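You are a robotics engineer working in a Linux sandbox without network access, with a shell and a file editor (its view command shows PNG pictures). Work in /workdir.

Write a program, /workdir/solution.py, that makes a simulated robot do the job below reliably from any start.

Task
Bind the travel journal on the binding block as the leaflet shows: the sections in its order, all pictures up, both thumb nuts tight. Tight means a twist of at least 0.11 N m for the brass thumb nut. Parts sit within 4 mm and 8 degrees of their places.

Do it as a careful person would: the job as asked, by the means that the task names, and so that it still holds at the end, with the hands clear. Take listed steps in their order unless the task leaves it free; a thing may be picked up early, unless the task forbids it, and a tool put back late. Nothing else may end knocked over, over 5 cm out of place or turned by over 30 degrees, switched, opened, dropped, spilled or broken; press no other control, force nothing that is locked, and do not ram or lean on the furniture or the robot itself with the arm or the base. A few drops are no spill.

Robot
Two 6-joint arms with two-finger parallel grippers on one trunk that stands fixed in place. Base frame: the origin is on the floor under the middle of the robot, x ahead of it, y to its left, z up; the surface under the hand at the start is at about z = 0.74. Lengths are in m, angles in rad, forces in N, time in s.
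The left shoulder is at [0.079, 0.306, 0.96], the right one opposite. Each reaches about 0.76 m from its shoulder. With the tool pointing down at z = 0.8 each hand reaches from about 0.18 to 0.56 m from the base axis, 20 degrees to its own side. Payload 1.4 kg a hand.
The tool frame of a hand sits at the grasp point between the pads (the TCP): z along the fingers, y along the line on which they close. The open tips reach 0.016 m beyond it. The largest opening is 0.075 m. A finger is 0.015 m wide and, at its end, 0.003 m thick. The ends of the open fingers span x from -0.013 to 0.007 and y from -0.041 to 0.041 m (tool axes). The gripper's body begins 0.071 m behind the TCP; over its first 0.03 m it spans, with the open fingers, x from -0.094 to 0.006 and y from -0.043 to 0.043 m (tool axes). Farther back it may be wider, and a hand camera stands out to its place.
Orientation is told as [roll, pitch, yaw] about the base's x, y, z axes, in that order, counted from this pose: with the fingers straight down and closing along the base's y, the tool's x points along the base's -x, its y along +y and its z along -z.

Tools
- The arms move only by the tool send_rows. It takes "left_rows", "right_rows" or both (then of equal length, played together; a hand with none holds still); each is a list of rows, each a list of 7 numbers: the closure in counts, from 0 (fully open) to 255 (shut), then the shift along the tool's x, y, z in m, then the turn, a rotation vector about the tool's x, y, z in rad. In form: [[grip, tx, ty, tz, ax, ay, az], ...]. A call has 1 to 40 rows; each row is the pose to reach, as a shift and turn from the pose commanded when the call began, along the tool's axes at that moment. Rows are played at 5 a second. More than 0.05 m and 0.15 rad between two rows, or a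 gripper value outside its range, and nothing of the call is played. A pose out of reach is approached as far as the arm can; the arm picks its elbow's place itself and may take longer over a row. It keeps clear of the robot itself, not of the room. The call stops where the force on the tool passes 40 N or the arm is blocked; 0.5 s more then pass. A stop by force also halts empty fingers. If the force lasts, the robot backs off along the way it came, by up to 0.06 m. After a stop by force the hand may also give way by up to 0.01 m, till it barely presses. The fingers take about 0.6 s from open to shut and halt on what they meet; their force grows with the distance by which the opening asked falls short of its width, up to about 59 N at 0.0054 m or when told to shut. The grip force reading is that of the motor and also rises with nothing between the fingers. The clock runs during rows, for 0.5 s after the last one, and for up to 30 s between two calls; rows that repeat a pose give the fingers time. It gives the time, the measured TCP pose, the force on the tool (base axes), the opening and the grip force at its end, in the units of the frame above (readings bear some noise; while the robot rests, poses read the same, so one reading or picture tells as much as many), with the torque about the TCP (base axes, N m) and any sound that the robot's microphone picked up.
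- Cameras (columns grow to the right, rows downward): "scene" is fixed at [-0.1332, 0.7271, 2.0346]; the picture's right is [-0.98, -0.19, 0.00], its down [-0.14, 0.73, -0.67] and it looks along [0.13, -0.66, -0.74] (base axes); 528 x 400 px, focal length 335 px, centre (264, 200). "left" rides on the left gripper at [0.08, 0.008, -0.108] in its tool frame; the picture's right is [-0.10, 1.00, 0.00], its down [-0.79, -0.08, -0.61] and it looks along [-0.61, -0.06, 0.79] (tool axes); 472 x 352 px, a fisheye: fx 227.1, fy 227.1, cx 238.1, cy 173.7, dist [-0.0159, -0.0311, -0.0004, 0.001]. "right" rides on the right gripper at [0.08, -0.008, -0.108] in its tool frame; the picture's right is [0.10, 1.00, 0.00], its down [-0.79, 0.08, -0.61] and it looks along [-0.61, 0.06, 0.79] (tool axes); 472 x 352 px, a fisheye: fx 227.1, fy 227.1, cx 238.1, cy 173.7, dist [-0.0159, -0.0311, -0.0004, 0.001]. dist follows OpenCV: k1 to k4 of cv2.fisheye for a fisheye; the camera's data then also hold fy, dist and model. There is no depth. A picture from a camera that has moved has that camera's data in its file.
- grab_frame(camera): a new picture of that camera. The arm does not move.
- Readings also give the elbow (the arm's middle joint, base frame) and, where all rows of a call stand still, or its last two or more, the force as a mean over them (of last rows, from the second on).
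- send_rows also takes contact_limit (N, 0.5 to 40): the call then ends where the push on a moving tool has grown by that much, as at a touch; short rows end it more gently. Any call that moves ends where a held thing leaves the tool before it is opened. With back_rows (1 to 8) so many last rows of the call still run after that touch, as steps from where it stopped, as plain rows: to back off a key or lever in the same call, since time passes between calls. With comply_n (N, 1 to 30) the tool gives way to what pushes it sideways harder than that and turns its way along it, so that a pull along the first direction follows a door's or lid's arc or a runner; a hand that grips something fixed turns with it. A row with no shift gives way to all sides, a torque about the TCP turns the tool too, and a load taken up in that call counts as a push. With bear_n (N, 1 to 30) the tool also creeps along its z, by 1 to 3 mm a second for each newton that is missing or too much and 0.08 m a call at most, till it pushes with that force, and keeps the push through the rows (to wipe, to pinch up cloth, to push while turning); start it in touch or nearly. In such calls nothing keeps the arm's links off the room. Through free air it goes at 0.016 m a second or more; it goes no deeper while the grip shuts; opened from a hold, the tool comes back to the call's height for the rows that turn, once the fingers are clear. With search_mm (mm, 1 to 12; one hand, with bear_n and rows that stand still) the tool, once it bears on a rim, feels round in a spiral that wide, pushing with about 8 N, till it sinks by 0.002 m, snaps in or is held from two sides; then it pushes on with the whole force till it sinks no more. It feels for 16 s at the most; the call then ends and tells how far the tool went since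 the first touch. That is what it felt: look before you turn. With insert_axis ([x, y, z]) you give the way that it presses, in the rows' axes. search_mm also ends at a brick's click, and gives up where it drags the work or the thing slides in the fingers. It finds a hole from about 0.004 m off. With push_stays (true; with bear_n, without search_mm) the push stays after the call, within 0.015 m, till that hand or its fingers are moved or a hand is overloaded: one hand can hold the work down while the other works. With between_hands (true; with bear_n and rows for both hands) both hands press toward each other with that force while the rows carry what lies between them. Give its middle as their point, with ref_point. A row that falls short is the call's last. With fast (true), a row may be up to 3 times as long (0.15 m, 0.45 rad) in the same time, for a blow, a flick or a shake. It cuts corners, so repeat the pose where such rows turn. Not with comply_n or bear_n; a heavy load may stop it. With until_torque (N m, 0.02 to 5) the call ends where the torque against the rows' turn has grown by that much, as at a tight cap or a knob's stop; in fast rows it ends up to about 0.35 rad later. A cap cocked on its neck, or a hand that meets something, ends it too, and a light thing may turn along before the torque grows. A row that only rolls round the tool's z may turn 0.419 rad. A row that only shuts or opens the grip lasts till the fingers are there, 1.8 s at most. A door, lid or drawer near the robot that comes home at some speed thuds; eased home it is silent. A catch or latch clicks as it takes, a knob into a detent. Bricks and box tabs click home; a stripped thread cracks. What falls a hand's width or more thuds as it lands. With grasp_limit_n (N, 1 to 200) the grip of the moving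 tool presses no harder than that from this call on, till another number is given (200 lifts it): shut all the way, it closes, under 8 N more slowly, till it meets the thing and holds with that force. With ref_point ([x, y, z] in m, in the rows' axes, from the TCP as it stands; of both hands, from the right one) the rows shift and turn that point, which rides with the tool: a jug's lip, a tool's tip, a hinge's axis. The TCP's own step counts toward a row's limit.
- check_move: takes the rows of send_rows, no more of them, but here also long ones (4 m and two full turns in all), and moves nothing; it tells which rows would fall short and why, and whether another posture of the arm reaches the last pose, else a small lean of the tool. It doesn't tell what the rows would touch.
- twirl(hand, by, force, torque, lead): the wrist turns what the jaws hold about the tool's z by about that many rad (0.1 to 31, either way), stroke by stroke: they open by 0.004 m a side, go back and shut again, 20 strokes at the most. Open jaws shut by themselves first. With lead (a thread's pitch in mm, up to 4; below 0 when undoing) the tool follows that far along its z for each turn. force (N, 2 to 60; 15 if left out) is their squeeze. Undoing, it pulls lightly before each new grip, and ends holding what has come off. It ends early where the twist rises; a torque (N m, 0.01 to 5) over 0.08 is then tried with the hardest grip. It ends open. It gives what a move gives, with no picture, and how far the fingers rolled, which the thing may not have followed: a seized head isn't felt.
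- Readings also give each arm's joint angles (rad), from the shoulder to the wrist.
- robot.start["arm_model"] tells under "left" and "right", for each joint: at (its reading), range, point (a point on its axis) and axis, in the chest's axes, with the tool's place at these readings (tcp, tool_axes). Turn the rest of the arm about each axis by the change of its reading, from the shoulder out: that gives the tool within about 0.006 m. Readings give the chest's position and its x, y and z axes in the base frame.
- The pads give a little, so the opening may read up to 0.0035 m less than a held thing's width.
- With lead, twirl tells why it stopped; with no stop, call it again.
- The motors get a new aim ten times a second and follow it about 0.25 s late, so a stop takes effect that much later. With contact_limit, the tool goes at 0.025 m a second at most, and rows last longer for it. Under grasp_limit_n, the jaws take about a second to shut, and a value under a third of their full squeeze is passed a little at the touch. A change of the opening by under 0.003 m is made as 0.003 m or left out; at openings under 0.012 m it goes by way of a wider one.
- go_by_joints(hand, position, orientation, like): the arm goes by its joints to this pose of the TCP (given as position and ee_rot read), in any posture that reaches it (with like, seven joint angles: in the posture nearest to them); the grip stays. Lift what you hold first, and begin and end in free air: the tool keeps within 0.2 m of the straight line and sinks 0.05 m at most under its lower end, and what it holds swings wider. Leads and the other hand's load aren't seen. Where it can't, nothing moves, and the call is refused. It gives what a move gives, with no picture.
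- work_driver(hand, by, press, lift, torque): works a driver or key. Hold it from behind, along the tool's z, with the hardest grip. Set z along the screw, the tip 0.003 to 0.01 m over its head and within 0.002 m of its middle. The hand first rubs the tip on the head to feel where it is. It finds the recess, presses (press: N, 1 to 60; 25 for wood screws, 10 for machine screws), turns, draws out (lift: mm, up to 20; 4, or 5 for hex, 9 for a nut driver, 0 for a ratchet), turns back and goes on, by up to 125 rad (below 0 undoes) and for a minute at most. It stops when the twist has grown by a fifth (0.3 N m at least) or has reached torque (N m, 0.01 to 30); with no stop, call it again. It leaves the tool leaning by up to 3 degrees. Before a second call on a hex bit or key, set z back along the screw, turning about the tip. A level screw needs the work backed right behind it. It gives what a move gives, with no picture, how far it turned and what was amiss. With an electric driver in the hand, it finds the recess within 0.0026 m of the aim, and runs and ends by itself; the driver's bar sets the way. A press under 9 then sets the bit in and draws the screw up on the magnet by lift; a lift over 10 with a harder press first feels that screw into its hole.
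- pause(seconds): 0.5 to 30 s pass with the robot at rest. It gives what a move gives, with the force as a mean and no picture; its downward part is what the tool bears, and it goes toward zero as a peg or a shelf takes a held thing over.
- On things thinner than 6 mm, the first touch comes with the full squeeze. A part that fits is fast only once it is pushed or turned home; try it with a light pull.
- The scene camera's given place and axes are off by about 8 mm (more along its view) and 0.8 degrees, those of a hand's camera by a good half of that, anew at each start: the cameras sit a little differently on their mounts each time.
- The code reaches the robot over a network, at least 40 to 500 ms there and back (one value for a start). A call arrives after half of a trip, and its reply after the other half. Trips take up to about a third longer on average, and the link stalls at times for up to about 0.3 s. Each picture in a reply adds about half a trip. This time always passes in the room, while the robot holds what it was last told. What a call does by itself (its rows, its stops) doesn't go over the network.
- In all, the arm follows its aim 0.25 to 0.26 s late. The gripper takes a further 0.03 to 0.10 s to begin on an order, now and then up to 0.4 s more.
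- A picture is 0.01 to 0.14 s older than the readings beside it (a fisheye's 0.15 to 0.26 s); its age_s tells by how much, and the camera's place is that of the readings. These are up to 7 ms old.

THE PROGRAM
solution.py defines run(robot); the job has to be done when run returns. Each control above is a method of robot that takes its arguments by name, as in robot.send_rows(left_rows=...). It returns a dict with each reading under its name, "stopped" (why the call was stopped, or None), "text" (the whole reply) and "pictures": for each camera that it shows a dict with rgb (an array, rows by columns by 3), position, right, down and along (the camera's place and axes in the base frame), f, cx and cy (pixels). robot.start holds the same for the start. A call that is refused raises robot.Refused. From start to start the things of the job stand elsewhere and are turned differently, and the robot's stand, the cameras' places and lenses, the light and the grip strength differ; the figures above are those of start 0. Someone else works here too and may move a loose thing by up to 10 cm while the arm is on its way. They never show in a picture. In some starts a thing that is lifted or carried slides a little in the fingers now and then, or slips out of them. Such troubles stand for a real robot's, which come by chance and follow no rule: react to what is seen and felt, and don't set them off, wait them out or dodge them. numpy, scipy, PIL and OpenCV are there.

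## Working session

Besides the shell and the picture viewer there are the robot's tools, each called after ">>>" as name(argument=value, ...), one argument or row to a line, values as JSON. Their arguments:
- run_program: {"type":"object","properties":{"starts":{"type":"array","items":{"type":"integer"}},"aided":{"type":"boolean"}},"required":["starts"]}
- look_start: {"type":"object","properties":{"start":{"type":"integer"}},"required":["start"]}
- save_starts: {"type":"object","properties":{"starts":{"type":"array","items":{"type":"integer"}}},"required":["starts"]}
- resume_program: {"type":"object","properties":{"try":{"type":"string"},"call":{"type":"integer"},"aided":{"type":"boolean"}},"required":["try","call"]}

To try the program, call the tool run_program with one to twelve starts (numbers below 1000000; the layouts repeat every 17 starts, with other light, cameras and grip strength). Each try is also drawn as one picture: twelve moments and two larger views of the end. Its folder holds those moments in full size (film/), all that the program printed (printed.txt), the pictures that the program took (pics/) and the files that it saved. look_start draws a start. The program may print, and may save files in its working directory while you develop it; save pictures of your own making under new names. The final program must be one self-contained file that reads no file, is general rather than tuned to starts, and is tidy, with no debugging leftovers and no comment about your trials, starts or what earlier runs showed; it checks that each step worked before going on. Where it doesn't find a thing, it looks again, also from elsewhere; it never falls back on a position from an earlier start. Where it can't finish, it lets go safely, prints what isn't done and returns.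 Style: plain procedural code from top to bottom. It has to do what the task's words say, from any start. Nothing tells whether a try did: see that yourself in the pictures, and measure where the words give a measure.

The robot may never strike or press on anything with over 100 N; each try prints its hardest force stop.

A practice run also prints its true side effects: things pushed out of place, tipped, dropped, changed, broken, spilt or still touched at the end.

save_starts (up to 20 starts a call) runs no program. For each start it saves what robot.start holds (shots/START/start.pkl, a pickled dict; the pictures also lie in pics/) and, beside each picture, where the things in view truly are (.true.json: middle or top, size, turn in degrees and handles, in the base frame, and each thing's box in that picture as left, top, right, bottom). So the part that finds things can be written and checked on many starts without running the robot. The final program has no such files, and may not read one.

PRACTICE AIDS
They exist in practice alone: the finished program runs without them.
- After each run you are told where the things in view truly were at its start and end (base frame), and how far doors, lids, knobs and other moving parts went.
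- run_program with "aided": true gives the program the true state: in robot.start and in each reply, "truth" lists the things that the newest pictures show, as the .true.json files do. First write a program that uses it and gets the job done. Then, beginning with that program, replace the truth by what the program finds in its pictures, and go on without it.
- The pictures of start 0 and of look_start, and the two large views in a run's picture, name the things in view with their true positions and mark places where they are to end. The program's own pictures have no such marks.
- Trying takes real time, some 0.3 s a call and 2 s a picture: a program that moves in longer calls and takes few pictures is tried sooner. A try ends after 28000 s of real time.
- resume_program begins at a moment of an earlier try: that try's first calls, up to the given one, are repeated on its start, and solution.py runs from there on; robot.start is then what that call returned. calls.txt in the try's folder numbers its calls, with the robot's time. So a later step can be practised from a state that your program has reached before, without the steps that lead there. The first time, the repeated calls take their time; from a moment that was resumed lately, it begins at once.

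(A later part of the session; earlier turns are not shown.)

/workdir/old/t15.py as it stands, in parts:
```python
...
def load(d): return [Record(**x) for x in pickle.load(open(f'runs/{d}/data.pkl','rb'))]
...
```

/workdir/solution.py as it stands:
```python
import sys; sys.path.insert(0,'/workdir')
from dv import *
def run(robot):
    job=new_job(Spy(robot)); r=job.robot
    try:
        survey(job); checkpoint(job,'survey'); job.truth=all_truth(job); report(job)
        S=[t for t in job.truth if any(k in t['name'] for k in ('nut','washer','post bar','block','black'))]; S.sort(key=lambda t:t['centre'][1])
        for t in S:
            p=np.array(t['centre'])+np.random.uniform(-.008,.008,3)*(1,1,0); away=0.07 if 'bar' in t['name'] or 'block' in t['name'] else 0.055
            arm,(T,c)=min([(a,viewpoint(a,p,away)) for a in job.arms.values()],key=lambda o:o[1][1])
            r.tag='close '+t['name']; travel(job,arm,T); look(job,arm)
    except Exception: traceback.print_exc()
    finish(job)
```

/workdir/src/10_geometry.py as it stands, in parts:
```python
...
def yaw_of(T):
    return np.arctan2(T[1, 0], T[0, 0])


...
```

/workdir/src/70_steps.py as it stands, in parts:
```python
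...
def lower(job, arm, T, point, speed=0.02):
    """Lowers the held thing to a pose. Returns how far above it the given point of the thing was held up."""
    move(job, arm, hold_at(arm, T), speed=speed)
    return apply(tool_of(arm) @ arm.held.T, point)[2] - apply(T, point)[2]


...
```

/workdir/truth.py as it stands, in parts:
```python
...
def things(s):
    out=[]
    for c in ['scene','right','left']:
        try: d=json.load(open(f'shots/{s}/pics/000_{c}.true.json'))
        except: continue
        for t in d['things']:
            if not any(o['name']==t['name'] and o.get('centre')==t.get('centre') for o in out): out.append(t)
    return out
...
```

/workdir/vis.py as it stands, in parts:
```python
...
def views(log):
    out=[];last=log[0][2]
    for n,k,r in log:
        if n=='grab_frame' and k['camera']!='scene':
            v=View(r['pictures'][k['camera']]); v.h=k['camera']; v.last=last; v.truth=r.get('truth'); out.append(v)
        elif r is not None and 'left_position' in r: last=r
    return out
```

```bash
cd /workdir; cat src/60_handling.py src/70_steps.py src/80_screwing.py src/90_run.py
```

```text
# ---------------------------------------------------------------- taking and putting down

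IN_HAND = np.array([0.003, 0.0005, 0.002, 0.012, 0.05, 0.008])
ROUND_IN_HAND = np.array([0.002, 0.0005, 0.0007, 0.012, 0.03, 0.008])


def grips(arm, width):
    return width - 0.0045 < arm.opening < width + 0.003


def hold_at(arm, T):
    """The tool pose that puts the held thing at T."""
    return T @ inverse(arm.held.T)


def lift(job, arm, height, speed=0.05):
    move(job, arm, within_reach(arm, shifted(tool_of(arm), UP * height)), speed=speed, rest=1)


def see_held(job, view):
    """Measures how the held thing sits in the fingers, where it may have slid. Returns how far it has."""
    arm, held, tool = view.arm, view.arm.held, tool_at(view.arm, view.q)
    if not grips(arm, held.grasp.width):
        raise RuntimeError("the %s has left the fingers" % held.name)
    spread = ROUND_IN_HAND if kind_of(held.name) in ("nut", "washer") else IN_HAND
    fits = []
    for x, z, pitch in [(0, 0, 0)] + [(x, z, pitch) for x in (0, -0.004, 0.004) for z in (0, 0.003) for pitch in (0, -0.12, 0.12)][1:]:
        guess = tool @ pose(PAD_POINT + (x, 0, z), turn((0, pitch, 0))) @ pose(-PAD_POINT) @ held.T
        lever = np.kron(np.eye(2), tool[:3, :3])
        lever[:3, 3:] = np.cross(tool[:3, :3].T, guess[:3, 3] - apply(tool, PAD_POINT)).T
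        fits.append(fit_outline(view, guess, outline_of(held.name), lever @ np.diag(spread ** 2) @ lever.T, (6, 4, 3, 2)))
        if fits[0].support > 0.8:
            break
    fit = max(fits, key=lambda fit: fit.count * (1.2 if fit is fits[0] else 1))
    if fit.support < 0.45 or fit.seen < 0.3:
        return 0.0
    before, held.T = held.T, inverse(tool) @ fit.T
    return np.linalg.norm(apply(held.T, corners_of(held.name)) - apply(before, corners_of(held.name)), axis=1).max()


def pick(job, name, plan):
    """Takes a thing; False if it was not as expected."""
    arm, g, thing = plan.arm, plan.grasp, job.things[name]
    arm.gap = g.gap
    above = thing.T @ g.T
    above = shifted(above, UP * (apply(thing.T, corners_of(name))[:, 2].max() + 0.01 - apply(above, hand_points(g.gap))[:, 2].min()))
    travel(job, arm, within_reach(arm, above))
    view = look(job, arm)
    T = see(job, view, name)
    if T is None or (name == "back" and holes_first(view, T) is not T):
        job.things[name].sure = False
        job.failed_grasps.append(thing.T @ g.T)
        return False
    goal = T @ g.T
    move(job, arm, shifted(goal, UP * 0.008), goal, speed=0.03)
    settle(job, arm, goal, within=(0.001, 0.0008, 0.015, 0.02), tries=3)
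    before = tool_of(arm)
    blocked = before[2, 3] - goal[2, 3] > 0.003
    if not blocked:
        set_grip(job, arm, 0, GRIP_FORCE[kind_of(name)], 7)
    if blocked or not grips(arm, g.width):
        job.things[name].sure = False
        job.failed_grasps.append(goal)
        set_grip(job, arm, g.gap, rows=4)
        lift(job, arm, 0.03)
        return False
    arm.held = Record(name=name, T=inverse(before) @ T, points=corners_of(name), grasp=g, origin=T)
    arm.held.T[1, 3] -= apply(arm.held.T, g.point)[1]
    del job.things[name]
    lift(job, arm, 0.02, speed=0.04)
    see_held(job, look(job, arm))
    return True


def let_go(job, arm, rise=0.03):
    held = arm.held
    job.things[held.name], arm.held = thing_at(tool_of(arm) @ held.T, sure=False), None
    set_grip(job, arm, held.grasp.gap, rows=4)
    lift(job, arm, rise)


def put_down(job, arm, goal):
    """Puts the held thing down at a stop on its way."""
    name = arm.held.name
    travel(job, arm, within_reach(arm, hold_at(arm, shifted(goal.T, UP * 0.015))))
    see_held(job, look(job, arm))
    T = hold_at(arm, goal.T)
    lowest = apply(goal.T, corners_of(name))[:, 2].min() if name in PAINTS else apply(T, load_points(arm))[:, 2].min()
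    T = shifted(T, UP * (goal.floor + 0.0005 - lowest))
    move(job, arm, shifted(T, UP * 0.008), T, speed=0.03)
    let_go(job, arm)
    thing = job.things[name]
    if name in PAINTS:
        job.things[name] = thing_at(levelled(thing.T, goal.floor + thickness(name)), level=abs(goal.floor - REST_Z) < 1e-6)
    else:
        stance = levelled(thing.T @ pose(R=turn((0, np.pi * (thing.T[2, 2] < 0), 0))), 0) if not is_lying(thing.T) else thing.T
        thing.T = pose(np.r_[thing.T[:2, 3], goal.floor - TABLE_Z + table_height(stance, kind_of(name))], stance[:3, :3])


def slide(job, name, contact, direction, length):
    """Slides a thing with the shut fingertips, after the plates that lie in its way."""
    length, ahead = free_way(job, name, contact, direction, length)
    if ahead:
        find(job, ahead)
        gap = (job.things[ahead].T[:3, 3] - job.things[name].T[:3, 3]) @ direction - 2 * PLATE_HALF[1]
        if gap - length < FINGER_ROOM:
            slide(job, ahead, contact, direction, length - gap + FINGER_ROOM + 0.004)
            gap = (job.things[ahead].T[:3, 3] - job.things[name].T[:3, 3]) @ direction - 2 * PLATE_HALF[1]
            length = min(length, gap - 0.8 * FINGER_ROOM)
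    hook = plan_hook(job, name, contact, direction, length) if length > 0.003 else None
    if hook is None:
        return
    arm, thing = hook.arm, job.things[name]
    arm.gap = 0.0
    top = apply(thing.T, corners_of(name))[:, 2].max()
    rise = top + 0.008 - apply(hook.first, hand_points(0))[:, 2].min()
    travel(job, arm, within_reach(arm, shifted(hook.first, UP * rise)))
    move(job, arm, hook.first, speed=0.03)
    settle(job, arm, hook.first, within=(0.003, 0.001, 0.05, 0.05), tries=2)
    job.things[name] = thing_at(pushed(thing.T, contact, direction, length), sure=False)
    move(job, arm, hook.last, speed=0.03)
    move(job, arm, within_reach(arm, shifted(hook.last, UP * rise - 0.004 * direction)), rest=1)
    find(job, name)


def fetch(job, name, goals, rise):
    """Takes a thing in a grasp that suits one of the goals. It may be slid nearer or change hands on the way."""
    stops = 0
    for _ in range(12):
        find(job, name)
        T = job.things[name].T
        grasps = grasps_for(name, T)
        direct = None if is_lying(T) else plan_move(job, name, T, grasps, goals, rise)
        plan = direct
        if direct is None or (direct.cost > 2.2 and not stops):
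            relay = plan_move(job, name, T, grasps, spare_places(job, name, T), 0.015)
            plan = relay if relay and (direct is None or relay.cost + 1.8 < direct.cost) else direct
        way = plan_slide(job, name) if plan is None or plan.grasp.cost > 1.3 else None
        if way and (plan is None or (way.short < 0.02 and name in PAINTS)):
            slide(job, name, way.contact, way.direction, way.length)
            if distance(job.things[name].T, T) > 0.005:
                continue
        if plan is None:
            raise RuntimeError("there is no way to take the %s" % name)
        if pick(job, name, plan):
            if plan is direct:
                return plan
            put_down(job, plan.arm, plan.goal)
            stops += 1
    raise RuntimeError("the %s could not be taken" % name)


def free_hands(job):
    """After a mishap: notes what was lost, puts down what is still held and lifts the hands."""
    for arm in job.arms.values():
        take_readings(job, job.robot.pause(seconds=1.0))
        held = arm.held
        if held and not grips(arm, held.grasp.width):
            job.things[held.name] = thing_at(levelled(tool_of(arm) @ held.T, REST_Z), sure=False)
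            arm.held = None
        elif held:
            lift(job, arm, max(TRAVEL_Z - apply(tool_of(arm), load_points(arm))[:, 2].min(), 0.001), speed=0.03)
            g = Record(**{**vars(held.grasp), "T": inverse(held.T)})
            plan = plan_move(job, held.name, None, [g], spare_places(job, held.name, tool_of(arm) @ held.T), 0.015, [arm])
            floor = apply(held.origin, corners_of(held.name))[:, 2].min()
            put_down(job, arm, plan.goal if plan else goal_at(held.origin, floor=floor))
        elif arm.opening < arm.gap - 0.002 or (arm.gap == 0 and arm.opening > 0.002):
            set_grip(job, arm, min(arm.opening + 0.012, FULL_OPENING), rows=4)


def persist(job, step, *arguments):
    """Tries a step till it has worked; after a few mishaps the last one is passed on."""
    mishap = None
    for _ in range(6):
        try:
            if mishap:
                free_hands(job)
            if "block" in job.things and not job.things["block"].sure:
                find_block(job)
            return step(job, *arguments)
        except (RuntimeError, job.robot.Refused) as error:
            mishap = error
    raise RuntimeError(mishap)


# ---------------------------------------------------------------- the bar, the plates and the rings

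# Where to try next after a miss: along the line of sight and across it.
RETRIES = 1e-3 * np.array([(0, 0), (2, 0), (-2, 0), (0, 0), (4, 0), (-4, 0), (0, 2), (0, -2)])


def retry_offset(view, point, retry):
    toward = unit((view.T[:3, 3] - point) * (1, 1, 0))
    return retry[0] * toward + retry[1] * np.cross(UP, toward)


def lower(job, arm, T, point, speed=0.02):
    """Lowers the held thing to a pose. Returns how far above it the given point of the thing was held up."""
    move(job, arm, hold_at(arm, T), speed=speed)
    return apply(tool_of(arm) @ arm.held.T, point)[2] - apply(T, point)[2]


def line_up(job, arm, T, point, within):
    """Brings the held thing to a pose, most exactly at the given point of it, and again if it has slid in the fingers."""
    for _ in range(3):
        move(job, arm, hold_at(arm, T), speed=0.06)
        settle(job, arm, hold_at(arm, T), apply(arm.held.T, point), within, tries=4)
        if see_held(job, look(job, arm)) < 0.0012:
            break


def look_at_block(job, arm):
    """A picture by the carrying hand, and the block's pose in it."""
    view = look(job, arm)
    see_held(job, view)
    B = see_block(job, view)
    return view, job.things["block"].T if B is None else B, B is not None


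def bar_is_seated(job):
    view = look_at(job, apply(job.things["block"].T @ POCKET, (0, 0, 0.03)), 0.07)
    B = see(job, past_things(job, view, ["bar"]), "block", seen=0.2)
    seat = (job.things["block"].T if B is None else B) @ POCKET
    fit = fit_small(placed(view), seat, "bar", (0.002, 0.002, 0.001, 0.05, 0.05, 0.04))
    posts = np.array([(0, y, z) for y in (POST_Y, -POST_Y) for z in (0, POST_TOP)])
    return fit.support > 0.6 and np.linalg.norm(apply(fit.T, posts) - apply(seat, posts), axis=1).max() < 0.0032


def set_bar(job):
    seats = [POCKET, POCKET @ flat_pose(0, 0, 0, np.pi)]
    goals = [goal_at(job.things["block"].T @ seat, slant_cost=2) for seat in seats]
    plan = fetch(job, "bar", goals, 0.03)
    arm, seat = plan.arm, seats[[goal is plan.goal for goal in goals].index(True)]
    travel(job, arm, hold_at(arm, shifted(plan.goal.T, UP * 0.03)))
    for retry in RETRIES[:5] * 0.6:
        view, B, seen = look_at_block(job, arm)
        move(job, arm, hold_at(arm, shifted(B @ seat, UP * 0.008)), speed=0.03)
        view, B, seen_again = look_at_block(job, arm)
        if not seen and not seen_again:
            job.things["block"].sure = False
            raise RuntimeError("the block is not where it was")
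        T = shifted(B @ seat, retry_offset(view, B[:3, 3], retry))
        line_up(job, arm, shifted(T, UP * 0.0065), (0, 0, 0), (0.0004, 0.001, 0.02, 0.008))
        if lower(job, arm, shifted(T, UP * -0.002), (0, 0, 0)) < 0.0042:
            break
        lift(job, arm, 0.02)
    let_go(job, arm)
    if not bar_is_seated(job):
        raise RuntimeError("the bar is not in its pocket")
    note_on_block(job, "bar", POCKET)


def see_posts(job, arm):
    """A picture by the carrying hand, and the block's frame in it, shifted to suit the posts as they stand."""
    view, B, seen = look_at_block(job, arm)
    lowest = stack_height(job) + 0.007
    fit = fit_outline(past_load(view), B @ POCKET, lambda eye: post_edges(eye, lowest), (0.001, 0.001, 0.0003, 0.005, 0.005, 0.02), (3, 2, 2))
    if not seen and fit.support < 0.5:
        job.things["block"].sure = False
        raise RuntimeError("the block is not where it was")
    tips = (0, 0, POST_TOP)
    return view, shifted(B, (apply(fit.T, tips) - apply(B @ POCKET, tips)) * (fit.support > 0.5))


def beside(arm, T, B):
    """The tool pose moved off the block's side, toward the robot, so that the camera sees past the load."""
    across = B[:3, 1] * -np.sign(B[:3, 1] @ turn((0, 0, bearing(arm, T[:3, 3])[0]))[:, 0])
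    options = [shifted(T, way * across) for way in (0.09, 0.075, 0.06, -0.075)]
    return max(options, key=lambda P: min(joint_room(joints_at(arm, P)), 0))


def plate_is_down(job, arm, name, seat):
    for view in (lambda: look(job, arm), lambda: look_at(job, apply(job.things["block"].T, seat[:3, 3]), 0.06)):
        T = job.things["block"].T @ seat
        fit = fit_outline(view(), T, outline_of(name), (0.003, 0.003, 0.002, 0.02, 0.02, 0.05), (8, 5, 3, 2, 2))
        if fit.support > 0.45 and np.linalg.norm(apply(fit.T, HOLES) - apply(T, HOLES), axis=1).max() < 0.005 and lean_of(fit.T) < 0.06:
            return True
    return False


def lay_plate(job, name):
    seat = pose((0, 0, stack_height(job) + thickness(name)))
    clear = POCKET[2, 3] + POST_TOP + thickness(name) + 0.003
    plan = fetch(job, name, [goal_at(shifted(job.things["block"].T @ seat, UP * 0.013), slant_cost=1)], clear - seat[2, 3] - 0.013)
    arm, holes = plan.arm, HOLES.mean(0)
    for retry in RETRIES:
        B = job.things["block"].T
        travel(job, arm, beside(arm, hold_at(arm, B @ pose((0, 0, clear + 0.003))), B), B[2, 3] + clear - 0.012)
        view, B = see_posts(job, arm)
        B = shifted(B, retry_offset(view, apply(B, holes), retry))
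        line_up(job, arm, B @ pose((0, 0, clear)), holes, (0.0008, 0.0015, 0.03, 0.015))
        tips = apply(hold_at(arm, np.eye(4)), hand_points(arm.opening))[:, 2].min()
        release = seat[2, 3] - thickness(name) - min(tips, -thickness(name) - 0.003) + 0.0015
        if lower(job, arm, B @ pose((0, 0, max(clear - 0.013, release))), holes) < 0.0035:
            break
        lift(job, arm, 0.012)
    else:
        raise RuntimeError("the %s does not go over the posts" % name)
    if release < clear - 0.015 and lower(job, arm, B @ pose((0, 0, release)), holes, 0.04) > 0.006:
        raise RuntimeError("the %s sticks on the posts" % name)
    let_go(job, arm)
    if not plate_is_down(job, arm, name, seat):
        raise RuntimeError("the %s does not lie on the stack" % name)
    note_on_block(job, name, seat)


def thread_ring(job, name, hole, half, depth, lowest):
    """Puts a washer or a nut over a post and lets it go there; its middle is lowered to depth below the tip."""
    tip = hole + (0, 0, POCKET[2, 3] + POST_TOP)
    spot = apply(job.things["block"].T, tip)
    plan = fetch(job, name, [goal_at(flat_pose(*spot, yaw), slant_cost=9) for yaw in np.arange(24) * np.pi / 12], half + 0.012)
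    arm, R = plan.arm, plan.goal.T[:3, :3]
    travel(job, arm, hold_at(arm, pose(spot + UP * (half + 0.012), R)), 0.835)
    for retry in RETRIES:
        view, B = see_posts(job, arm)
        spot = apply(B, tip) + retry_offset(view, apply(B, tip), retry)
        line_up(job, arm, pose(spot + UP * (half + 0.002), R), (0, 0, 0), (0.0006, 0.0015, 0.04, 0.1))
        if lower(job, arm, pose(spot - UP * depth, R), (0, 0, 0), 0.012) < 0.5 * (half + depth):
            break
        move(job, arm, hold_at(arm, pose(spot + UP * (half + 0.012), R)), speed=0.03)
    else:
        raise RuntimeError("the %s does not go over its post" % name)
    let_go(job, arm, 0.015)
    seat = pose(hole + (0, 0, lowest))
    T = shifted(job.things["block"].T @ seat, (spot - apply(job.things["block"].T, tip)) * (0.5, 0.5, 0))
    for view in (lambda: look(job, arm), lambda: look_at(job, T[:3, 3], 0.04, 0.75)):
        fit = fit_small(view(), T, kind_of(name))
        if fit.support > 0.5 and np.linalg.norm(fit.T[:3, 3] - T[:3, 3]) < 0.0045:
            return note_on_block(job, name, seat)
    raise RuntimeError("the %s is not on its post" % name)


def put_washer(job, name, hole):
    thread_ring(job, name, hole, WASHER_HEIGHT / 2, 0.005, stack_height(job) + WASHER_HEIGHT / 2)


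def put_nut(job, name, hole):
    thread_ring(job, name, hole, NUT_HEIGHT / 2, 0.0, POCKET[2, 3] + POST_TOP)


def square_stack(job):
    """Evens up the stack's sides between the fingers."""
    find_block(job)
    B, width = job.things["block"].T, 2 * PLATE_HALF[1]
    grasps = [grasp((u, 0, 0.012), yaw, tilt, roll, width, 12 * (0.06 - u) + abs(tilt) + 20 * abs(roll), -0.001, spare=0.019)
              for u in np.arange(-0.03, 0.07, 0.015) for yaw in (0, np.pi) for tilt in np.radians((-24, -12, 0, 12, 24, 33))
              for roll in (0, -0.03, 0.03)]
    plan = plan_move(job, "block", None, grasps, [goal_at(B)], 0.045)
    if plan is None:
        return
    arm = plan.arm
    arm.gap = FULL_OPENING
    travel(job, arm, shifted(B @ plan.grasp.T, UP * 0.048))
    seen = see_block(job, look(job, arm))
    T = (B if seen is None else seen) @ plan.grasp.T
    move(job, arm, shifted(T, UP * 0.044), T, speed=0.04)
    settle(job, arm, T, within=(0.0007, 0.002, 0.015, 0.015), tries=3)
    set_grip(job, arm, 0, 10, 8)
    set_grip(job, arm, FULL_OPENING, rows=4)
    lift(job, arm, 0.048)


# ---------------------------------------------------------------- screwing the nuts down

THREAD_PITCH, NUT_GAP = 0.001, 0.026
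LIGHT_GRIP, FIRM_GRIP = 15, 55
SEATED_TWIST, TIGHT_TWIST = 0.105, 0.27


def round_nut(middle, yaw, tilt):
    """The tool pose with the fingertips on both sides of a nut."""
    return grasp(middle, yaw, tilt, 0, 2 * NUT_RADIUS, lowest=middle[2] - 0.0038).T


def plan_strokes(job, name):
    """The arm, tilt and range of yaws for the longest stroke round a nut."""
    middle, options = job.things[name].T[:3, 3], []
    boxes = obstacles(job, [name] + WASHERS)
    for arm in job.arms.values():
        yaws = bearing(arm, middle)[0] + np.arange(-2.4, 2.41, 0.06)
        for tilt in np.radians((0, 7, 14, 21, 28, 35)):
            poses = np.array([round_nut(middle - 0.004 * UP, yaw, tilt) for yaw in yaws])
            joints = joints_at(arm, poses)
            able = (joint_room(joints) > 0.03) & (joints[:, 2] > JOINT_LOW[2] + 0.15)
            able &= [fits and hand_fits(boxes, T, NUT_GAP, 0.001) for fits, T in zip(able, poses)]
            ends = np.flatnonzero(np.diff(np.r_[0, able, 0])).reshape(-1, 2)
            options += [Record(arm=arm, tilt=tilt, low=yaws[a], high=yaws[b - 1]) for a, b in ends]
    plan = max(options, key=lambda option: option.high - option.low - 2 * option.tilt, default=None)
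    if plan is None or plan.high - plan.low < 0.7:
        raise RuntimeError("no hand can turn the %s" % name)
    return plan


def swing(job, plan, middle, start, end, rate=0.14, rest=1):
    """Turns the hand round the nut. Returns the twist against a clockwise turn that is felt at the end."""
    path = [joints_at(plan.arm, round_nut(middle, start + share * (end - start), plan.tilt)) for share in eased(abs(end - start), rate)]
    follow(job, plan.arm, path, rest)
    return plan.arm.twist


def grip_nut(job, plan, name, middle, yaw, force):
    """Centres the open fingers on the nut by sight and shuts them. Returns the nut's middle."""
    arm = plan.arm
    fit = fit_outline(look(job, arm), pose(middle), nut_outline, (0.003, 0.003, 0.0003, 0.003, 0.003, 1), (6, 4, 2.5, 2))
    if fit.support > 0.5:
        middle = np.r_[fit.T[:2, 3], middle[2]]
    settle(job, arm, round_nut(middle, yaw, plan.tilt), PAD_POINT, (0.001, 0.001, 0.03, 0.1), 2)
    set_grip(job, arm, 0, force, 6)
    if not grips(arm, 2 * NUT_RADIUS):
        raise RuntimeError("the fingers missed the %s" % name)
    return middle


def tighten(job, name):
    """Runs a nut down with a light grip, which slips once it is seated, and tightens it with a firm one."""
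    find_block(job)
    plan, thing = plan_strokes(job, name), job.things[name]
    arm, middle = plan.arm, thing.T[:3, 3].copy()
    seated_z = BLOCK_Z + stack_height(job) + WASHER_HEIGHT + NUT_HEIGHT / 2
    arm.gap = NUT_GAP
    travel(job, arm, shifted(round_nut(middle, plan.high, plan.tilt), UP * 0.02))
    fit = fit_small(look(job, arm), thing.T, "nut", STANDING * (1, 1, 0.2, 1, 1, 1))
    if fit.support < 0.5:
        raise RuntimeError("the %s is not to be seen on its post" % name)
    middle[:2] = fit.T[:2, 3]
    move(job, arm, *(shifted(round_nut(middle, plan.high, plan.tilt), UP * z) for z in (0.014, 0)), speed=0.03)
    seated, turned, twist = middle[2] < seated_z + 0.0003, 0.0, 0.0
    while twist < TIGHT_TWIST:
        if turned > 11 * 2 * np.pi:
            raise RuntimeError("the %s does not get tight" % name)
        middle = grip_nut(job, plan, name, middle, plan.high, FIRM_GRIP if seated else LIGHT_GRIP)
        yaw = plan.high
        if seated:
            while twist < TIGHT_TWIST and yaw > plan.low + 0.07:
                step = min(0.07 if twist > SEATED_TWIST or yaw == plan.high else 0.14, yaw - plan.low)
                twist, yaw = swing(job, plan, middle, yaw, yaw - step, rest=2), yaw - step
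        else:
            seated, yaw = swing(job, plan, middle, yaw, plan.low) > SEATED_TWIST, plan.low
        set_grip(job, arm, NUT_GAP, rows=3)
        turned += plan.high - yaw
        middle[2] = max(middle[2] - THREAD_PITCH * (plan.high - yaw) / (2 * np.pi), seated_z)
        note_on_block(job, name, pose(np.r_[thing.on_block[:2, 3], middle[2] - BLOCK_Z]))
        if twist < TIGHT_TWIST:
            swing(job, plan, middle, yaw, plan.high)
    note_on_block(job, name, pose(np.r_[thing.on_block[:2, 3], seated_z - BLOCK_Z]))
    lift(job, arm, 0.025)


# ---------------------------------------------------------------- the job

def binding_steps(job):
    """The leaflet's steps: what each brings about, its routine and the routine's arguments."""
    return ([("the post bar in its pocket", set_bar)]
            + [("the %s %s laid on" % (name, "section" if name in SECTION_PAINTS else "cover"), lay_plate, name)
               for name in ["back"] + job.order + ["front"]]
            + [("the %s on" % name, put_washer, name, hole) for name, hole in zip(WASHERS, HOLES)]
            + [("the %s on" % name, put_nut, name, hole) for name, hole in zip(NUTS, HOLES)]
            + [("the stack evened up", square_stack)]
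            + [("the %s tight" % name, tighten, name) for name in NUTS + NUTS[:1]]
            + [("the stack evened up again", square_stack)])


def clear_away(job):
    free_hands(job)
    for arm in job.arms.values():
        park(job, arm)


def run(robot):
    job = new_job(robot)
    steps = [("the whole binding",)]
    try:
        persist(job, survey)
        steps = binding_steps(job)
        while steps:
            persist(job, *steps[0][1:])
            steps.pop(0)
        print("The journal is bound.")
    except RuntimeError as error:
        print("Stopped, as %s. Not done: %s." % (error, "; ".join(step[0] for step in steps)))
    try:
        persist(job, clear_away)
    except RuntimeError as error:
        print("The hands are not clear, as %s." % error)
```

```bash
cd /workdir; cat dv.py ed.py data.py dry.py dry.sh
```

```text
import glob,pickle,sys
for f in sorted(glob.glob('/workdir/src/*.py')): exec(compile(open(f).read(),f,'exec'))
np.set_printoptions(linewidth=220,suppress=True,precision=2)
def nominal(h):
    R=Rotation.from_rotvec([-0.4967,-0.5476,1.6012] if h=='left' else [-0.5334,-0.4838,1.4155]).as_matrix()
    return pose((0.08,0.008*SIDE[h],-0.108),R)
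def oldviews(d):
    log=pickle.load(open(f'/workdir/runs/{d}/log.pkl','rb')); last=log[0][2]; V=[]; prev={h:None for h in HANDS}; cmd={}
    for n,k,r in log:
        if r and 'left_position' in r: last=r
        if n=='cmd': cmd[k['h']]=pose(k['p'],k['R'])
        if n=='grab_frame':
            h=k['camera']; pic=r['pictures'][h]; Tt=read_pose(last,h)
            V.append(Record(hand=h,rgb=pic['rgb'],image=pic['rgb'].astype(np.float32)/110,lens=make_lens(pic),opening=last[h+'_opening'],tool=Tt,q=joints_for(h,Tt),qc=joints_for(h,cmd[h]),reply=last))
    M={}
    for h in HANDS:
        w=[v for v in V if v.hand==h and v.tool[2,3]>1.1 and v.opening>0.07]
        if w: M[h],s=find_mount(w[0],nominal(h),w[0].opening); print(d,h,difference(M[h],nominal(h))*1e3,round(s,2))
        else: M[h]=nominal(h)
    for v in V: v.mount=M[v.hand]; v.T=v.tool@v.mount; v.clear=clear_mask(v.lens,v.mount,v.opening)
    return V
def draw(view,items,sc=3,box=None,mask=True):
    rgb=view.rgb.copy()
    if mask: rgb[...,2]=np.where(view.clear>0,rgb[...,2],np.maximum(rgb[...,2],110))
    im=cv2.resize(rgb[...,::-1],None,fx=sc,fy=sc,interpolation=cv2.INTER_CUBIC)
    for uv,col in items:
        for u in np.reshape(uv,(-1,2)): cv2.circle(im,tuple(np.round(((u+0.5)*sc-0.5)*16).astype(int).tolist()),16,col,-1,cv2.LINE_AA,shift=4)
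    if box is not None: x,y,w,h=[int(b*sc) for b in box]; im=im[max(y,0):y+h,max(x,0):x+w]
    return np.ascontiguousarray(im[::-1,::-1])
def fitpts(view,f):
    if not f.count: return []
    return [(f.found.pixels[f.good],(0,255,0)),(f.found.pixels[~f.good],(0,0,255))]
def sheet(ims,out,cols):
    H=max(i.shape[0] for i in ims); W=max(i.shape[1] for i in ims)
    ims=[cv2.copyMakeBorder(i,0,H-i.shape[0]+2,0,W-i.shape[1]+2,0) for i in ims]
    while len(ims)%cols: ims.append(np.zeros_like(ims[0]))
    cv2.imwrite(out,np.vstack([np.hstack(ims[i:i+cols]) for i in range(0,len(ims),cols)]))
COLS=[(200,0,0),(0,140,0),(0,0,220),(160,0,160),(0,140,200),(120,120,0),(0,0,0),(120,120,120)]
def plot(series,w=300,h=260,title='',line=True):
    im=np.full((h,w,3),255,np.uint8); X=np.concatenate([s[0] for s in series]); Y=np.concatenate([s[1] for s in series])
    x0,x1,y0,y1=X.min(),X.max()+1e-9,Y.min(),Y.max()+1e-9
    f=lambda x,y:(int(30+(x-x0)/(x1-x0)*(w-36)),int(h-16-(y-y0)/(y1-y0)*(h-30)))
    def ticks(a,b):
        s=10**np.floor(np.log10((b-a)/2.5)); s*=[1,2,5][int(np.searchsorted([2,5],(b-a)/2.5/s))]; return np.arange(np.ceil(a/s),b/s)*s
    for t in ticks(x0,x1): cv2.line(im,f(t,y0),f(t,y1),(220,220,220)); cv2.putText(im,f'{t:g}',(f(t,y0)[0]-8,h-3),0,0.35,(0,0,0))
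    for t in ticks(y0,y1): cv2.line(im,f(x0,t),f(x1,t),(220,220,220)); cv2.putText(im,f'{t:g}',(1,f(x0,t)[1]+3),0,0.35,(0,0,0))
    for k,(x,y) in enumerate(series):
        P=[f(a,b) for a,b in zip(x,y)]
        if line: cv2.polylines(im,[np.array(P)],False,COLS[k%8],1,cv2.LINE_AA)
        for p in P: cv2.circle(im,p,1+(not line),COLS[k%8],-1)
    cv2.putText(im,title,(34,11),0,0.4,(0,0,0)); return im
def rect(view,P,z,u0,u1,v0,v1,res=0.00025,grid=10):
    U,W=np.meshgrid(np.arange(u0,u1,res)+res/2,np.arange(v1,v0,-res)-res/2); uv=project(view,apply(P,np.stack([U,W,U*0+z],-1)))
    im=cv2.remap(view.rgb,uv.astype(np.float32),None,cv2.INTER_CUBIC)[...,::-1].copy(); ov=im.copy()
    for x in range(int(np.ceil(u0*1000/grid))*grid,int(u1*1000)+1,grid):
        c=int(round((x/1000-u0)/res)); cv2.line(ov,(c,0),(c,9999),(255,255,255) if x else (0,255,255))
        if x%(2*grid)==0: cv2.putText(im,str(x),(c+2,10),0,0.4,(255,255,255));cv2.putText(ov,str(x),(c+2,10),0,0.4,(255,255,255))
    for y in range(int(np.ceil(v0*1000/grid))*grid,int(v1*1000)+1,grid):
        c=int(round((v1-y/1000)/res)); cv2.line(ov,(0,c),(9999,c),(255,255,255) if y else (0,255,255))
        if y%(2*grid)==0: cv2.putText(im,str(y),(2,c-2),0,0.4,(255,255,255));cv2.putText(ov,str(y),(2,c-2),0,0.4,(255,255,255))
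    return cv2.addWeighted(im,0.7,ov,0.3,0)
NAMES={'black':'back','brown':'front','binding':'block'}
def truth_poses(T):
    out={}
    for t in T:
        if 'yaw' not in t: continue
        n=t['name'].split()[0]; n=NAMES.get(n,n)
        if 'section' in t['name'] or 'cover' in t['name']: out[n]=flat_pose(*t['centre'][:2],t['centre'][2]+0.002,np.radians(t['yaw']))
        elif n=='block': out[n]=flat_pose(*t['centre'][:2],0.77,np.radians(t['yaw']))
    return out
def quiet(f,*a):
    import io,contextlib
    with contextlib.redirect_stdout(io.StringIO()): return f(*a)

# ---- dev harness
import os,time,traceback
class Spy:
    def __init__(s,robot,n=0): s.r=robot; s.start=robot.start; s.Refused=robot.Refused; s.n=n; s.last=robot.start; s.t=robot.start.get('time',0); s.truth=robot.start.get('truth'); s.log=[]; s.views=[]; s.tag=''
    def __getattr__(s,n):
        f=getattr(s.r,n)
        def g(**k):
            s.n+=1
            r=f(**k); s.t=r.get('time',s.t); s.truth=r.get('truth',s.truth)
            if 'left_position' in r: s.last=r
            s.log.append((s.n,n,k,{a:b for a,b in r.items() if a not in('pictures','truth')}))
            if r.get('stopped'): print(f'   [call {s.n} {n} stopped: {r["stopped"]}]')
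            return r
        return g
_look=look
def look(job,arm):
    v=_look(job,arm); r=job.robot
    r.views.append(dict(n=r.n,tag=sys._getframe(1).f_code.co_name+':'+r.tag,hand=arm.hand,q=v.q,T=v.T.copy(),rgb=np.round(v.image*GREY).astype(np.uint8),opening=arm.opening,mount=arm.mount,lens=arm.lens,truth=r.truth,held=None if arm.held is None else (arm.held.name,arm.held.T.copy()),things={k:t.T.copy() for k,t in job.things.items()}))
    return v
def checkpoint(job,name):
    r=job.robot; job.robot=None
    pickle.dump((r.n,job),open(f'ck_{name}.pkl','wb')); job.robot=r; print(f'## checkpoint {name} call {r.n} t={r.t}')
def restore(robot,path):
    n,job=pickle.load(open(path,'rb')); job.robot=Spy(robot,n); return job
def finish(job):
    r=job.robot; pickle.dump(dict(views=r.views,log=r.log),open('dev.pkl','wb')); checkpoint(job,'end')
def loadviews(d,recal=True):
    D=pickle.load(open(f'/workdir/runs/{d}/dev.pkl','rb')); job=pickle.load(open(f'/workdir/runs/{d}/ck_end.pkl','rb'))[1]; V=[]
    for x in D['views']:
        v=Record(**x); v.arm=job.arms[v.hand]; v.image=v.rgb.astype(np.float32)/GREY; v.clear=clear_mask(v.lens,v.arm.mount,v.opening)
        if recal: placed(v)
        V.append(v)
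    return job,V,D['log']
def mm(T): return np.round(np.r_[T[:3,3]*1000,np.degrees(yaw_of(T))],1)
def show(V,out='v/a.png',cols=3,sc=1.2):
    ims=[]
    for v in V:
        im=cv2.resize(np.ascontiguousarray(v.rgb[::-1,::-1,::-1]),None,fx=sc,fy=sc,interpolation=cv2.INTER_CUBIC)
        cv2.putText(im,f'{v.n} {v.hand[0]} {v.tag}',(3,14),0,0.45,(0,255,255),1); ims.append(im)
    sheet(ims,out,cols)
def all_truth(job):
    out=[]
    for T in [job.robot.start.get('truth')]+[v['truth'] for v in job.robot.views]:
        for t in T or []:
            if 'centre' in t and not any(o['name']==t['name'] and np.linalg.norm(np.subtract(o['centre'],t['centre']))<0.004 for o in out): out.append(t)
    return out
def report(job):
    T=truth_poses(all_truth(job))
    print('errors',job.errors[:15]*1e3,job.errors[15:]*1e3,len(job.sightings))
    for n in FLAT_THINGS:
        print(n,(mm(job.things[n].T)-mm(T[n])) if n in job.things and n in T else 'MISSING' if n not in job.things else 'notruth',end='; ')
    print()
def recal(job,V):
    V=[v for v in V if v.tag[:5]!='learn' and 'hand' not in v.tag]
    for it in range(2):
        job.sightings=[]
        for v in V:
            for n in FLAT_THINGS:
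                t=job.things[n]; f=fit_outline(placed(v),t.T,outline_of(n),CLOSE*2,(5,3,2.5,2))
                if f.support>0.65 and f.seen>0.45 and distance(v.T,t.T)<0.3: note_sighting(job,v,f,t)
        calibrate(job,3)
    for v in V: placed(v)
def truth_shift(job):
    T=truth_poses(job.truth); return np.r_[np.median([job.things[n].T[:2,3]-T[n][:2,3] for n in T if n in job.things],0),0]
def zoom(v,p,half=0.02,size=240,items=(),gamma=1):
    c=project(v,p); r=half*v.lens.f/np.linalg.norm(np.subtract(p,v.T[:3,3])); k=size/(2*r)
    A=np.array([[-k,0,size/2+k*c[0]],[0,-k,size/2+k*c[1]]]); im=cv2.warpAffine((255*(v.rgb[...,::-1]/255.)**gamma).astype(np.uint8),A,(size,size),flags=cv2.INTER_CUBIC)
    for uv,col in items:
        for u in np.reshape(uv,(-1,2)): cv2.circle(im,tuple(np.round((A@np.r_[u,1])*16).astype(int).tolist()),14,col,-1,cv2.LINE_AA,shift=4)
    return im
import glob
def rep(old,new,n=1):
    hits=[f for f in sorted(glob.glob('/workdir/src/*.py')) if old in open(f).read()]
    tot=sum(open(f).read().count(old) for f in hits)
    assert tot>=1 and (n is None or tot==n),(tot,old)
    for f in hits:
        s=open(f).read(); open(f,'w').write(s.replace(old,new))
def fn(name,new):
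    """replace a whole top-level function"""
    import re
    for f in sorted(glob.glob('/workdir/src/*.py')):
        s=open(f).read(); m=re.search(r'^def %s\(.*?(?=\n\n\n|\n*\Z)'%name,s,re.S|re.M)
        if m:
            t=s[:m.start()]+new.strip('\n')+s[m.end():] if new else s[:m.start()].rstrip('\n')+s[m.end():]
            open(f,'w').write(t); return
    raise KeyError(name)
from dv import *
def alldata():
    D={}
    for s in (34,36,37,39,41,42,43,44,46,47,48,50):
        job,V,_=loadviews(f'019_start{s}'); D[s%17]=(job,V)
    for s,(job,V) in pickle.load(open('r009.pkl','rb')).items(): D[s]=(job,V)
    return dict(sorted(D.items()))
def smalls(job,v=None):
    sh=truth_shift(job); T=job.truth
    return [(t['name'].split()[-1],np.array(t['centre'])+sh,np.radians(t['yaw']),t['tilt']) for t in T if t['name'].split()[-1] in('nut','washer','bar','board')]
# offline dry run of the planner: motions are replaced by teleports
import dv
from data import *
import time
D=alldata(); deg=np.degrees
def desc(p):
    g=p.grasp; R=g.T[:3,:3]
    return f"{p.arm.hand[0].upper()}{p.cost:.1f}"+(f"[u{g.point[0]*1e3:.0f},t{deg(g.tilt):.0f},r{deg(np.arcsin(R[2,1])):.0f}]" if p.cost>2.2 else '')
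def f_pick(job,name,plan):
    out.append(('>' if plan.goal.floor else '')+desc(plan)); plan.arm.held=Record(name=name); del job.things[name]; return True
def f_put(job,arm,goal):
    n=arm.held.name; arm.held=None; T=goal.T
    if n in PAINTS: job.things[n]=thing_at(levelled(T,REST_Z+thickness(n)))
    else:
        st=T if is_lying(T) else levelled(T@pose(R=turn((0,np.pi*(T[2,2]<0),0))),0)
        job.things[n]=thing_at(pose(np.r_[T[:2,3],goal.floor-TABLE_Z+table_height(st,kind_of(n))],st[:3,:3])); out.append(f'({T[0,3]:.2f},{T[1,3]:.2f}{"L" if is_lying(T) else ""})')
_hook=dv.plan_hook
def f_hook(job,name,c,d,l):
    h=_hook(job,name,c,d,l); out.append(f'hook:{name[:5]}{l*1e3:.0f}'+(f'/{deg(np.arccos(-h.first[2,2])):.0f}' if h else '/NONE')); return h
no=lambda *a,**k:None
dv.pick=f_pick; dv.put_down=f_put; dv.plan_hook=f_hook; dv.find=no; dv.travel=no; dv.move=no; dv.settle=no
for s,(j0,V) in D.items():
    if len(sys.argv)>1 and str(s) not in sys.argv[1:]: continue
    t0=time.time(); job=Record(arms=j0.arms,things={n:thing_at(j0.things[n].T) for n in FLAT_THINGS},bare=np.zeros(TABLE_POINTS.shape[:2]),failed_grasps=[])
    for a in job.arms.values(): a.held=None
    job.rests={n:levelled(job.things[n].T,REST_Z) for n in PAINTS}
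    for v in V:
        if v.tag.startswith('survey'): note_bare_table(job,v)
    if len(sys.argv)==2: cv2.imwrite('v/a.png',cv2.resize(job.bare[::-1,::-1].astype(np.uint8)*255,None,fx=2,fy=2))
    nn=list(NUTS); ww=list(WASHERS)
    for k,c,yaw,tilt in smalls(j0):
        if k=='bar': job.things['bar']=thing_at(flat_pose(*c[:2],c[2]-.0295,yaw)) if not tilt else thing_at(agreed_places([(v,f) for v in V if v.tag.startswith('survey') for f in spot_small(v,'bar')],'bar')[0].T)
        if k=='nut' and nn: job.things[nn.pop(0)]=thing_at(resting(pose(c),'nut') if not tilt else flat_pose(*c[:2],.74,yaw)@LYING_NUT)
        if k=='washer' and ww: job.things[ww.pop(0)]=thing_at(pose(np.r_[c[:2],.7585]))
    B=job.things['block'].T; line=[]
    for name in ['bar','back']+list(SECTION_PAINTS)+['front']+WASHERS+NUTS:
        out=[]
        if name=='bar': seat=POCKET; goals=[goal_at(B@POCKET@flat_pose(0,0,0,a),slant_cost=2) for a in (0,np.pi)]; rise=.03
        elif name in PAINTS: seat=pose((0,0,stack_height(job)+thickness(name))); goals=[goal_at(shifted(B@seat,UP*.013),slant_cost=1)]; rise=.05-seat[2,3]
        else:
            h=HOLES[int(name[0]=='s')]; seat=pose(h+(0,0,.0415 if 'wash' in name else .056)); goals=[goal_at(flat_pose(*apply(B,h+(0,0,.056)),a),slant_cost=6) for a in np.arange(24)*np.pi/12]; rise=.016
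        try: dv.fetch(job,name,goals,rise).arm.held=None
        except RuntimeError as e: out=out[:5]+['FAIL']
        note_on_block(job,name,seat); line+=[name.split()[-1][:2]+':'+' '.join(out)]*(len(out)>1 or len(out[0])>4 or out[0]=='FAIL')
    for n in NUTS:
        try: p=plan_strokes(job,n); line.append(f'{p.arm.hand[0]}t{deg(p.tilt):.0f}:{p.high-p.low:.1f}')
        except RuntimeError: line.append('NOSTROKE')
    print(s,' | '.join(line),f'{time.time()-t0:.0f}s',flush=True)
export OMP_NUM_THREADS=1; python dry.py 0 1 2 3 4 5 6 7 > v/d1.txt 2>&1 & python dry.py 8 9 10 11 12 13 14 16 > v/d2.txt 2>&1; wait; cat v/d1.txt v/d2.txt
```

```bash
cd /workdir; cat > harness.py <<'EOF'

# ================================================================ development harness (not part of the final program)
import pickle, sys, time, traceback, os
np.set_printoptions(linewidth=220, suppress=True, precision=2)
RESUME = None
STOP_AFTER = None
TR = Record(file=None, depth=0, robot=None)


class Spy:
    def __init__(s, robot, n=0):
        s.r = robot; s.start = robot.start; s.Refused = robot.Refused; s.n = n; s.t = robot.start.get('time', 0)
        s.truth = robot.start.get('truth'); s.log = []; s.views = []; s.tag = ''; s.last = robot.start

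    def __getattr__(s, n):
        f = getattr(s.r, n)

        def g(**k):
            s.n += 1
            try:
                r = f(**k)
            except s.Refused as e:
                say(f'[REFUSED {n}: {e}]'); raise
            s.t = r.get('time', s.t); s.truth = r.get('truth', s.truth)
            if 'left_position' in r: s.last = r
            s.log.append((s.n, n, k, {a: b for a, b in r.items() if a not in ('pictures', 'truth')}))
            if r.get('stopped'): say(f'[STOPPED {n}: {r["stopped"]}]')
            for line in r.get('text', '').splitlines():
                if 'sound' in line.lower() or 'heard' in line.lower(): say('[SOUND ' + line + ']')
            return r
        return g


def say(text):
    TR.file.write(f'{TR.robot.n:4d} {TR.robot.t:6.0f} ' + ' ' * TR.depth + text + '\n'); TR.file.flush()


def brief(x):
    if x is None or isinstance(x, (bool, np.bool_, str, int)): return str(x)
    if isinstance(x, (float, np.floating)): return f'{x:.4g}'
    if isinstance(x, np.ndarray) and x.shape == (4, 4):
        return '<%.1f %.1f %.1f y%.1f l%.1f>' % (*(x[:3, 3] * 1e3), np.degrees(yaw_of(x)), np.degrees(np.arccos(np.clip(abs(x[2, 2]), 0, 1))))
    if isinstance(x, np.ndarray): return str(np.round(x * 1e3, 1)) if x.size < 7 else '.'
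    if isinstance(x, Record):
        d = vars(x)
        if 'robot' in d: return ''
        if 'hand' in d and 'image' not in d: return x.hand[0].upper()
        if 'grasp' in d and 'goal' in d:
            g = x.grasp; R = g.T[:3, :3]
            return f"{x.arm.hand[0].upper()} c{x.cost:.1f} p{brief(g.point)} t{np.degrees(g.tilt):.0f} r{np.degrees(np.arcsin(R[2,1])):.0f} y{np.degrees(np.arctan2(-R[0,1],R[1,1])):.0f}" + (' via' + brief(x.goal.T) if x.goal.floor else '')
        if 'support' in d: return f"fit s{x.support:.2f} v{x.seen:.2f} m{d.get('merit', 0):.2f} {brief(x.T)}"
        if 'low' in d and 'tilt' in d: return f"{x.arm.hand[0].upper()} t{np.degrees(x.tilt):.0f} {x.low:.2f}..{x.high:.2f}"
        if 'first' in d: return f"{x.arm.hand[0].upper()} {brief(x.first)} {brief(x.last)}"
        if 'short' in d: return f"c{brief(x.contact)} d{brief(x.direction)} l{x.length:.3f} short{x.short:.3f}"
        return ''
    if isinstance(x, (tuple, list)): return '(' + ','.join(brief(y) for y in x) + ')' if len(x) < 5 else '.'
    return ''


def traced(name, nest, args=True, when=None):
    f = globals()[name]

    def g(*a, **k):
        caller = sys._getframe(1).f_code.co_name
        if when and caller not in when: return f(*a, **k)
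        head = name + ' ' + (' '.join(filter(None, (brief(x) for x in a))) if args else '')
        if nest: say(head); TR.depth += 1
        t0 = time.process_time()
        try:
            r = f(*a, **k)
        except RuntimeError as e:
            if not getattr(e, 'said', 0): say(f'!! {name}: {e}'); e.said = 1
            raise
        finally:
            TR.depth -= nest
        dt = time.process_time() - t0
        if not nest: say(head + ' -> ' + brief(r) + (f' ({dt:.0f}s cpu)' if dt > 3 else ''))
        elif r is not None: say(' ' + name + ' -> ' + brief(r))
        return r
    globals()[name] = g


for _n in 'survey set_bar lay_plate put_washer put_nut square_stack tighten pick put_down slide inspect_small inspect_plate find_block free_hands bar_is_seated plate_is_down clear_away'.split():
    if _n in globals(): traced(_n, 1, _n != 'put_down')
for _n in 'see see_held lower plan_slide plan_hook plan_strokes grip_nut likely_places'.split():
    if _n in globals(): traced(_n, 0, _n in ('see', 'plan_slide', 'likely_places'))
traced('plan_move', 0, False); traced('settle', 0, False); traced('swing', 0, False); traced('see_posts', 0, False)
traced('fit_outline', 0, False, ('see_posts', 'plate_is_down', 'grip_nut', 'see', 'inspect_plate'))
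traced('fit_small', 0, False, ('see', 'bar_is_seated', 'thread_ring', 'tighten', 'inspect_small'))
_set_grip = set_grip


def set_grip(job, arm, gap, *a, **k):
    _set_grip(job, arm, gap, *a, **k)
    if gap == 0: say(f'shut -> {arm.opening * 1e3:.1f}')


_look = look


def look(job, arm):
    v = _look(job, arm); r = job.robot
    r.views.append(dict(n=r.n, tag=sys._getframe(1).f_code.co_name + ':' + r.tag, hand=arm.hand, q=v.q, T=v.T.copy(),
                        rgb=np.round(v.image * GREY).astype(np.uint8), opening=arm.opening, mount=arm.mount, lens=arm.lens, truth=r.truth,
                        held=None if arm.held is None else (arm.held.name, arm.held.T.copy()), things={k: t.T.copy() for k, t in job.things.items()}))
    return v


def checkpoint(job, name):
    r = job.robot; job.robot = None
    pickle.dump((r.n, job), open(f'ck_{name}.pkl', 'wb')); job.robot = r
    say(f'## checkpoint {name}')


_persist = persist
STEP = Record(k=0)


def persist(job, step, *arguments):
    TR.job = job
    job.robot.tag = arguments[0] if arguments else ''
    if RESUME and STEP.k <= RESUME[1]:
        if STEP.k == RESUME[1]:
            n, old = pickle.load(open(f'/workdir/runs/{RESUME[0]}/ck_{RESUME[1]}.pkl', 'rb'))
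            old.robot = job.robot; old.robot.n = n; vars(job).update(vars(old))
        elif STEP.k == 0:
            job.order = pickle.load(open(f'/workdir/runs/{RESUME[0]}/ck_0.pkl', 'rb'))[1].order
        STEP.k += 1
        return
    if STOP_AFTER is not None and STEP.k > STOP_AFTER: return
    _persist(job, step, *arguments)
    checkpoint(job, STEP.k); STEP.k += 1


_run = run


def run(robot):
    TR.file = open('trace.txt', 'w'); TR.robot = Spy(robot); STEP.k = 0; TR.depth = 0
    try:
        _run(TR.robot)
    except Exception:
        say(traceback.format_exc()); print(traceback.format_exc()[-600:])
    finally:
        pickle.dump(dict(views=TR.robot.views, log=TR.robot.log), open('dev.pkl', 'wb')); checkpoint(TR.job, 'end')
        text = open('trace.txt').read()
        print(f'calls {TR.robot.n} t {TR.robot.t:.0f} pictures {len(TR.robot.views)} mishaps {text.count("!!")}')
EOF
cat > build.py <<'EOF'
# build.py [final] | [resume RUN STEP] [stop STEP]
import glob,sys
s=''.join(open(f).read() for f in sorted(glob.glob('/workdir/src/*.py'))); a=sys.argv[1:]
if 'final' not in a:
    h=open('/workdir/harness.py').read()
    if 'resume' in a:
        i=a.index('resume'); h=h.replace('RESUME = None',f'RESUME = ({a[i+1]!r}, {int(a[i+2])})')
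        import pickle; print('call',pickle.load(open(f'/workdir/runs/{a[i+1]}/ck_{a[i+2]}.pkl','rb'))[0])
    if 'stop' in a: h=h.replace('STOP_AFTER = None',f'STOP_AFTER = {int(a[a.index("stop")+1])}')
    s+='\n'+h
open('/workdir/solution.py','w').write(s); compile(s,'solution.py','exec'); print(len(s.splitlines()),'lines')
EOF
cp solution.py old/solution_gather.py; python build.py; python -m pyflakes solution.py 2>&1 | head; python -c "import solution"
```

```text
2434 lines
python3.13: No module named pyflakes
```

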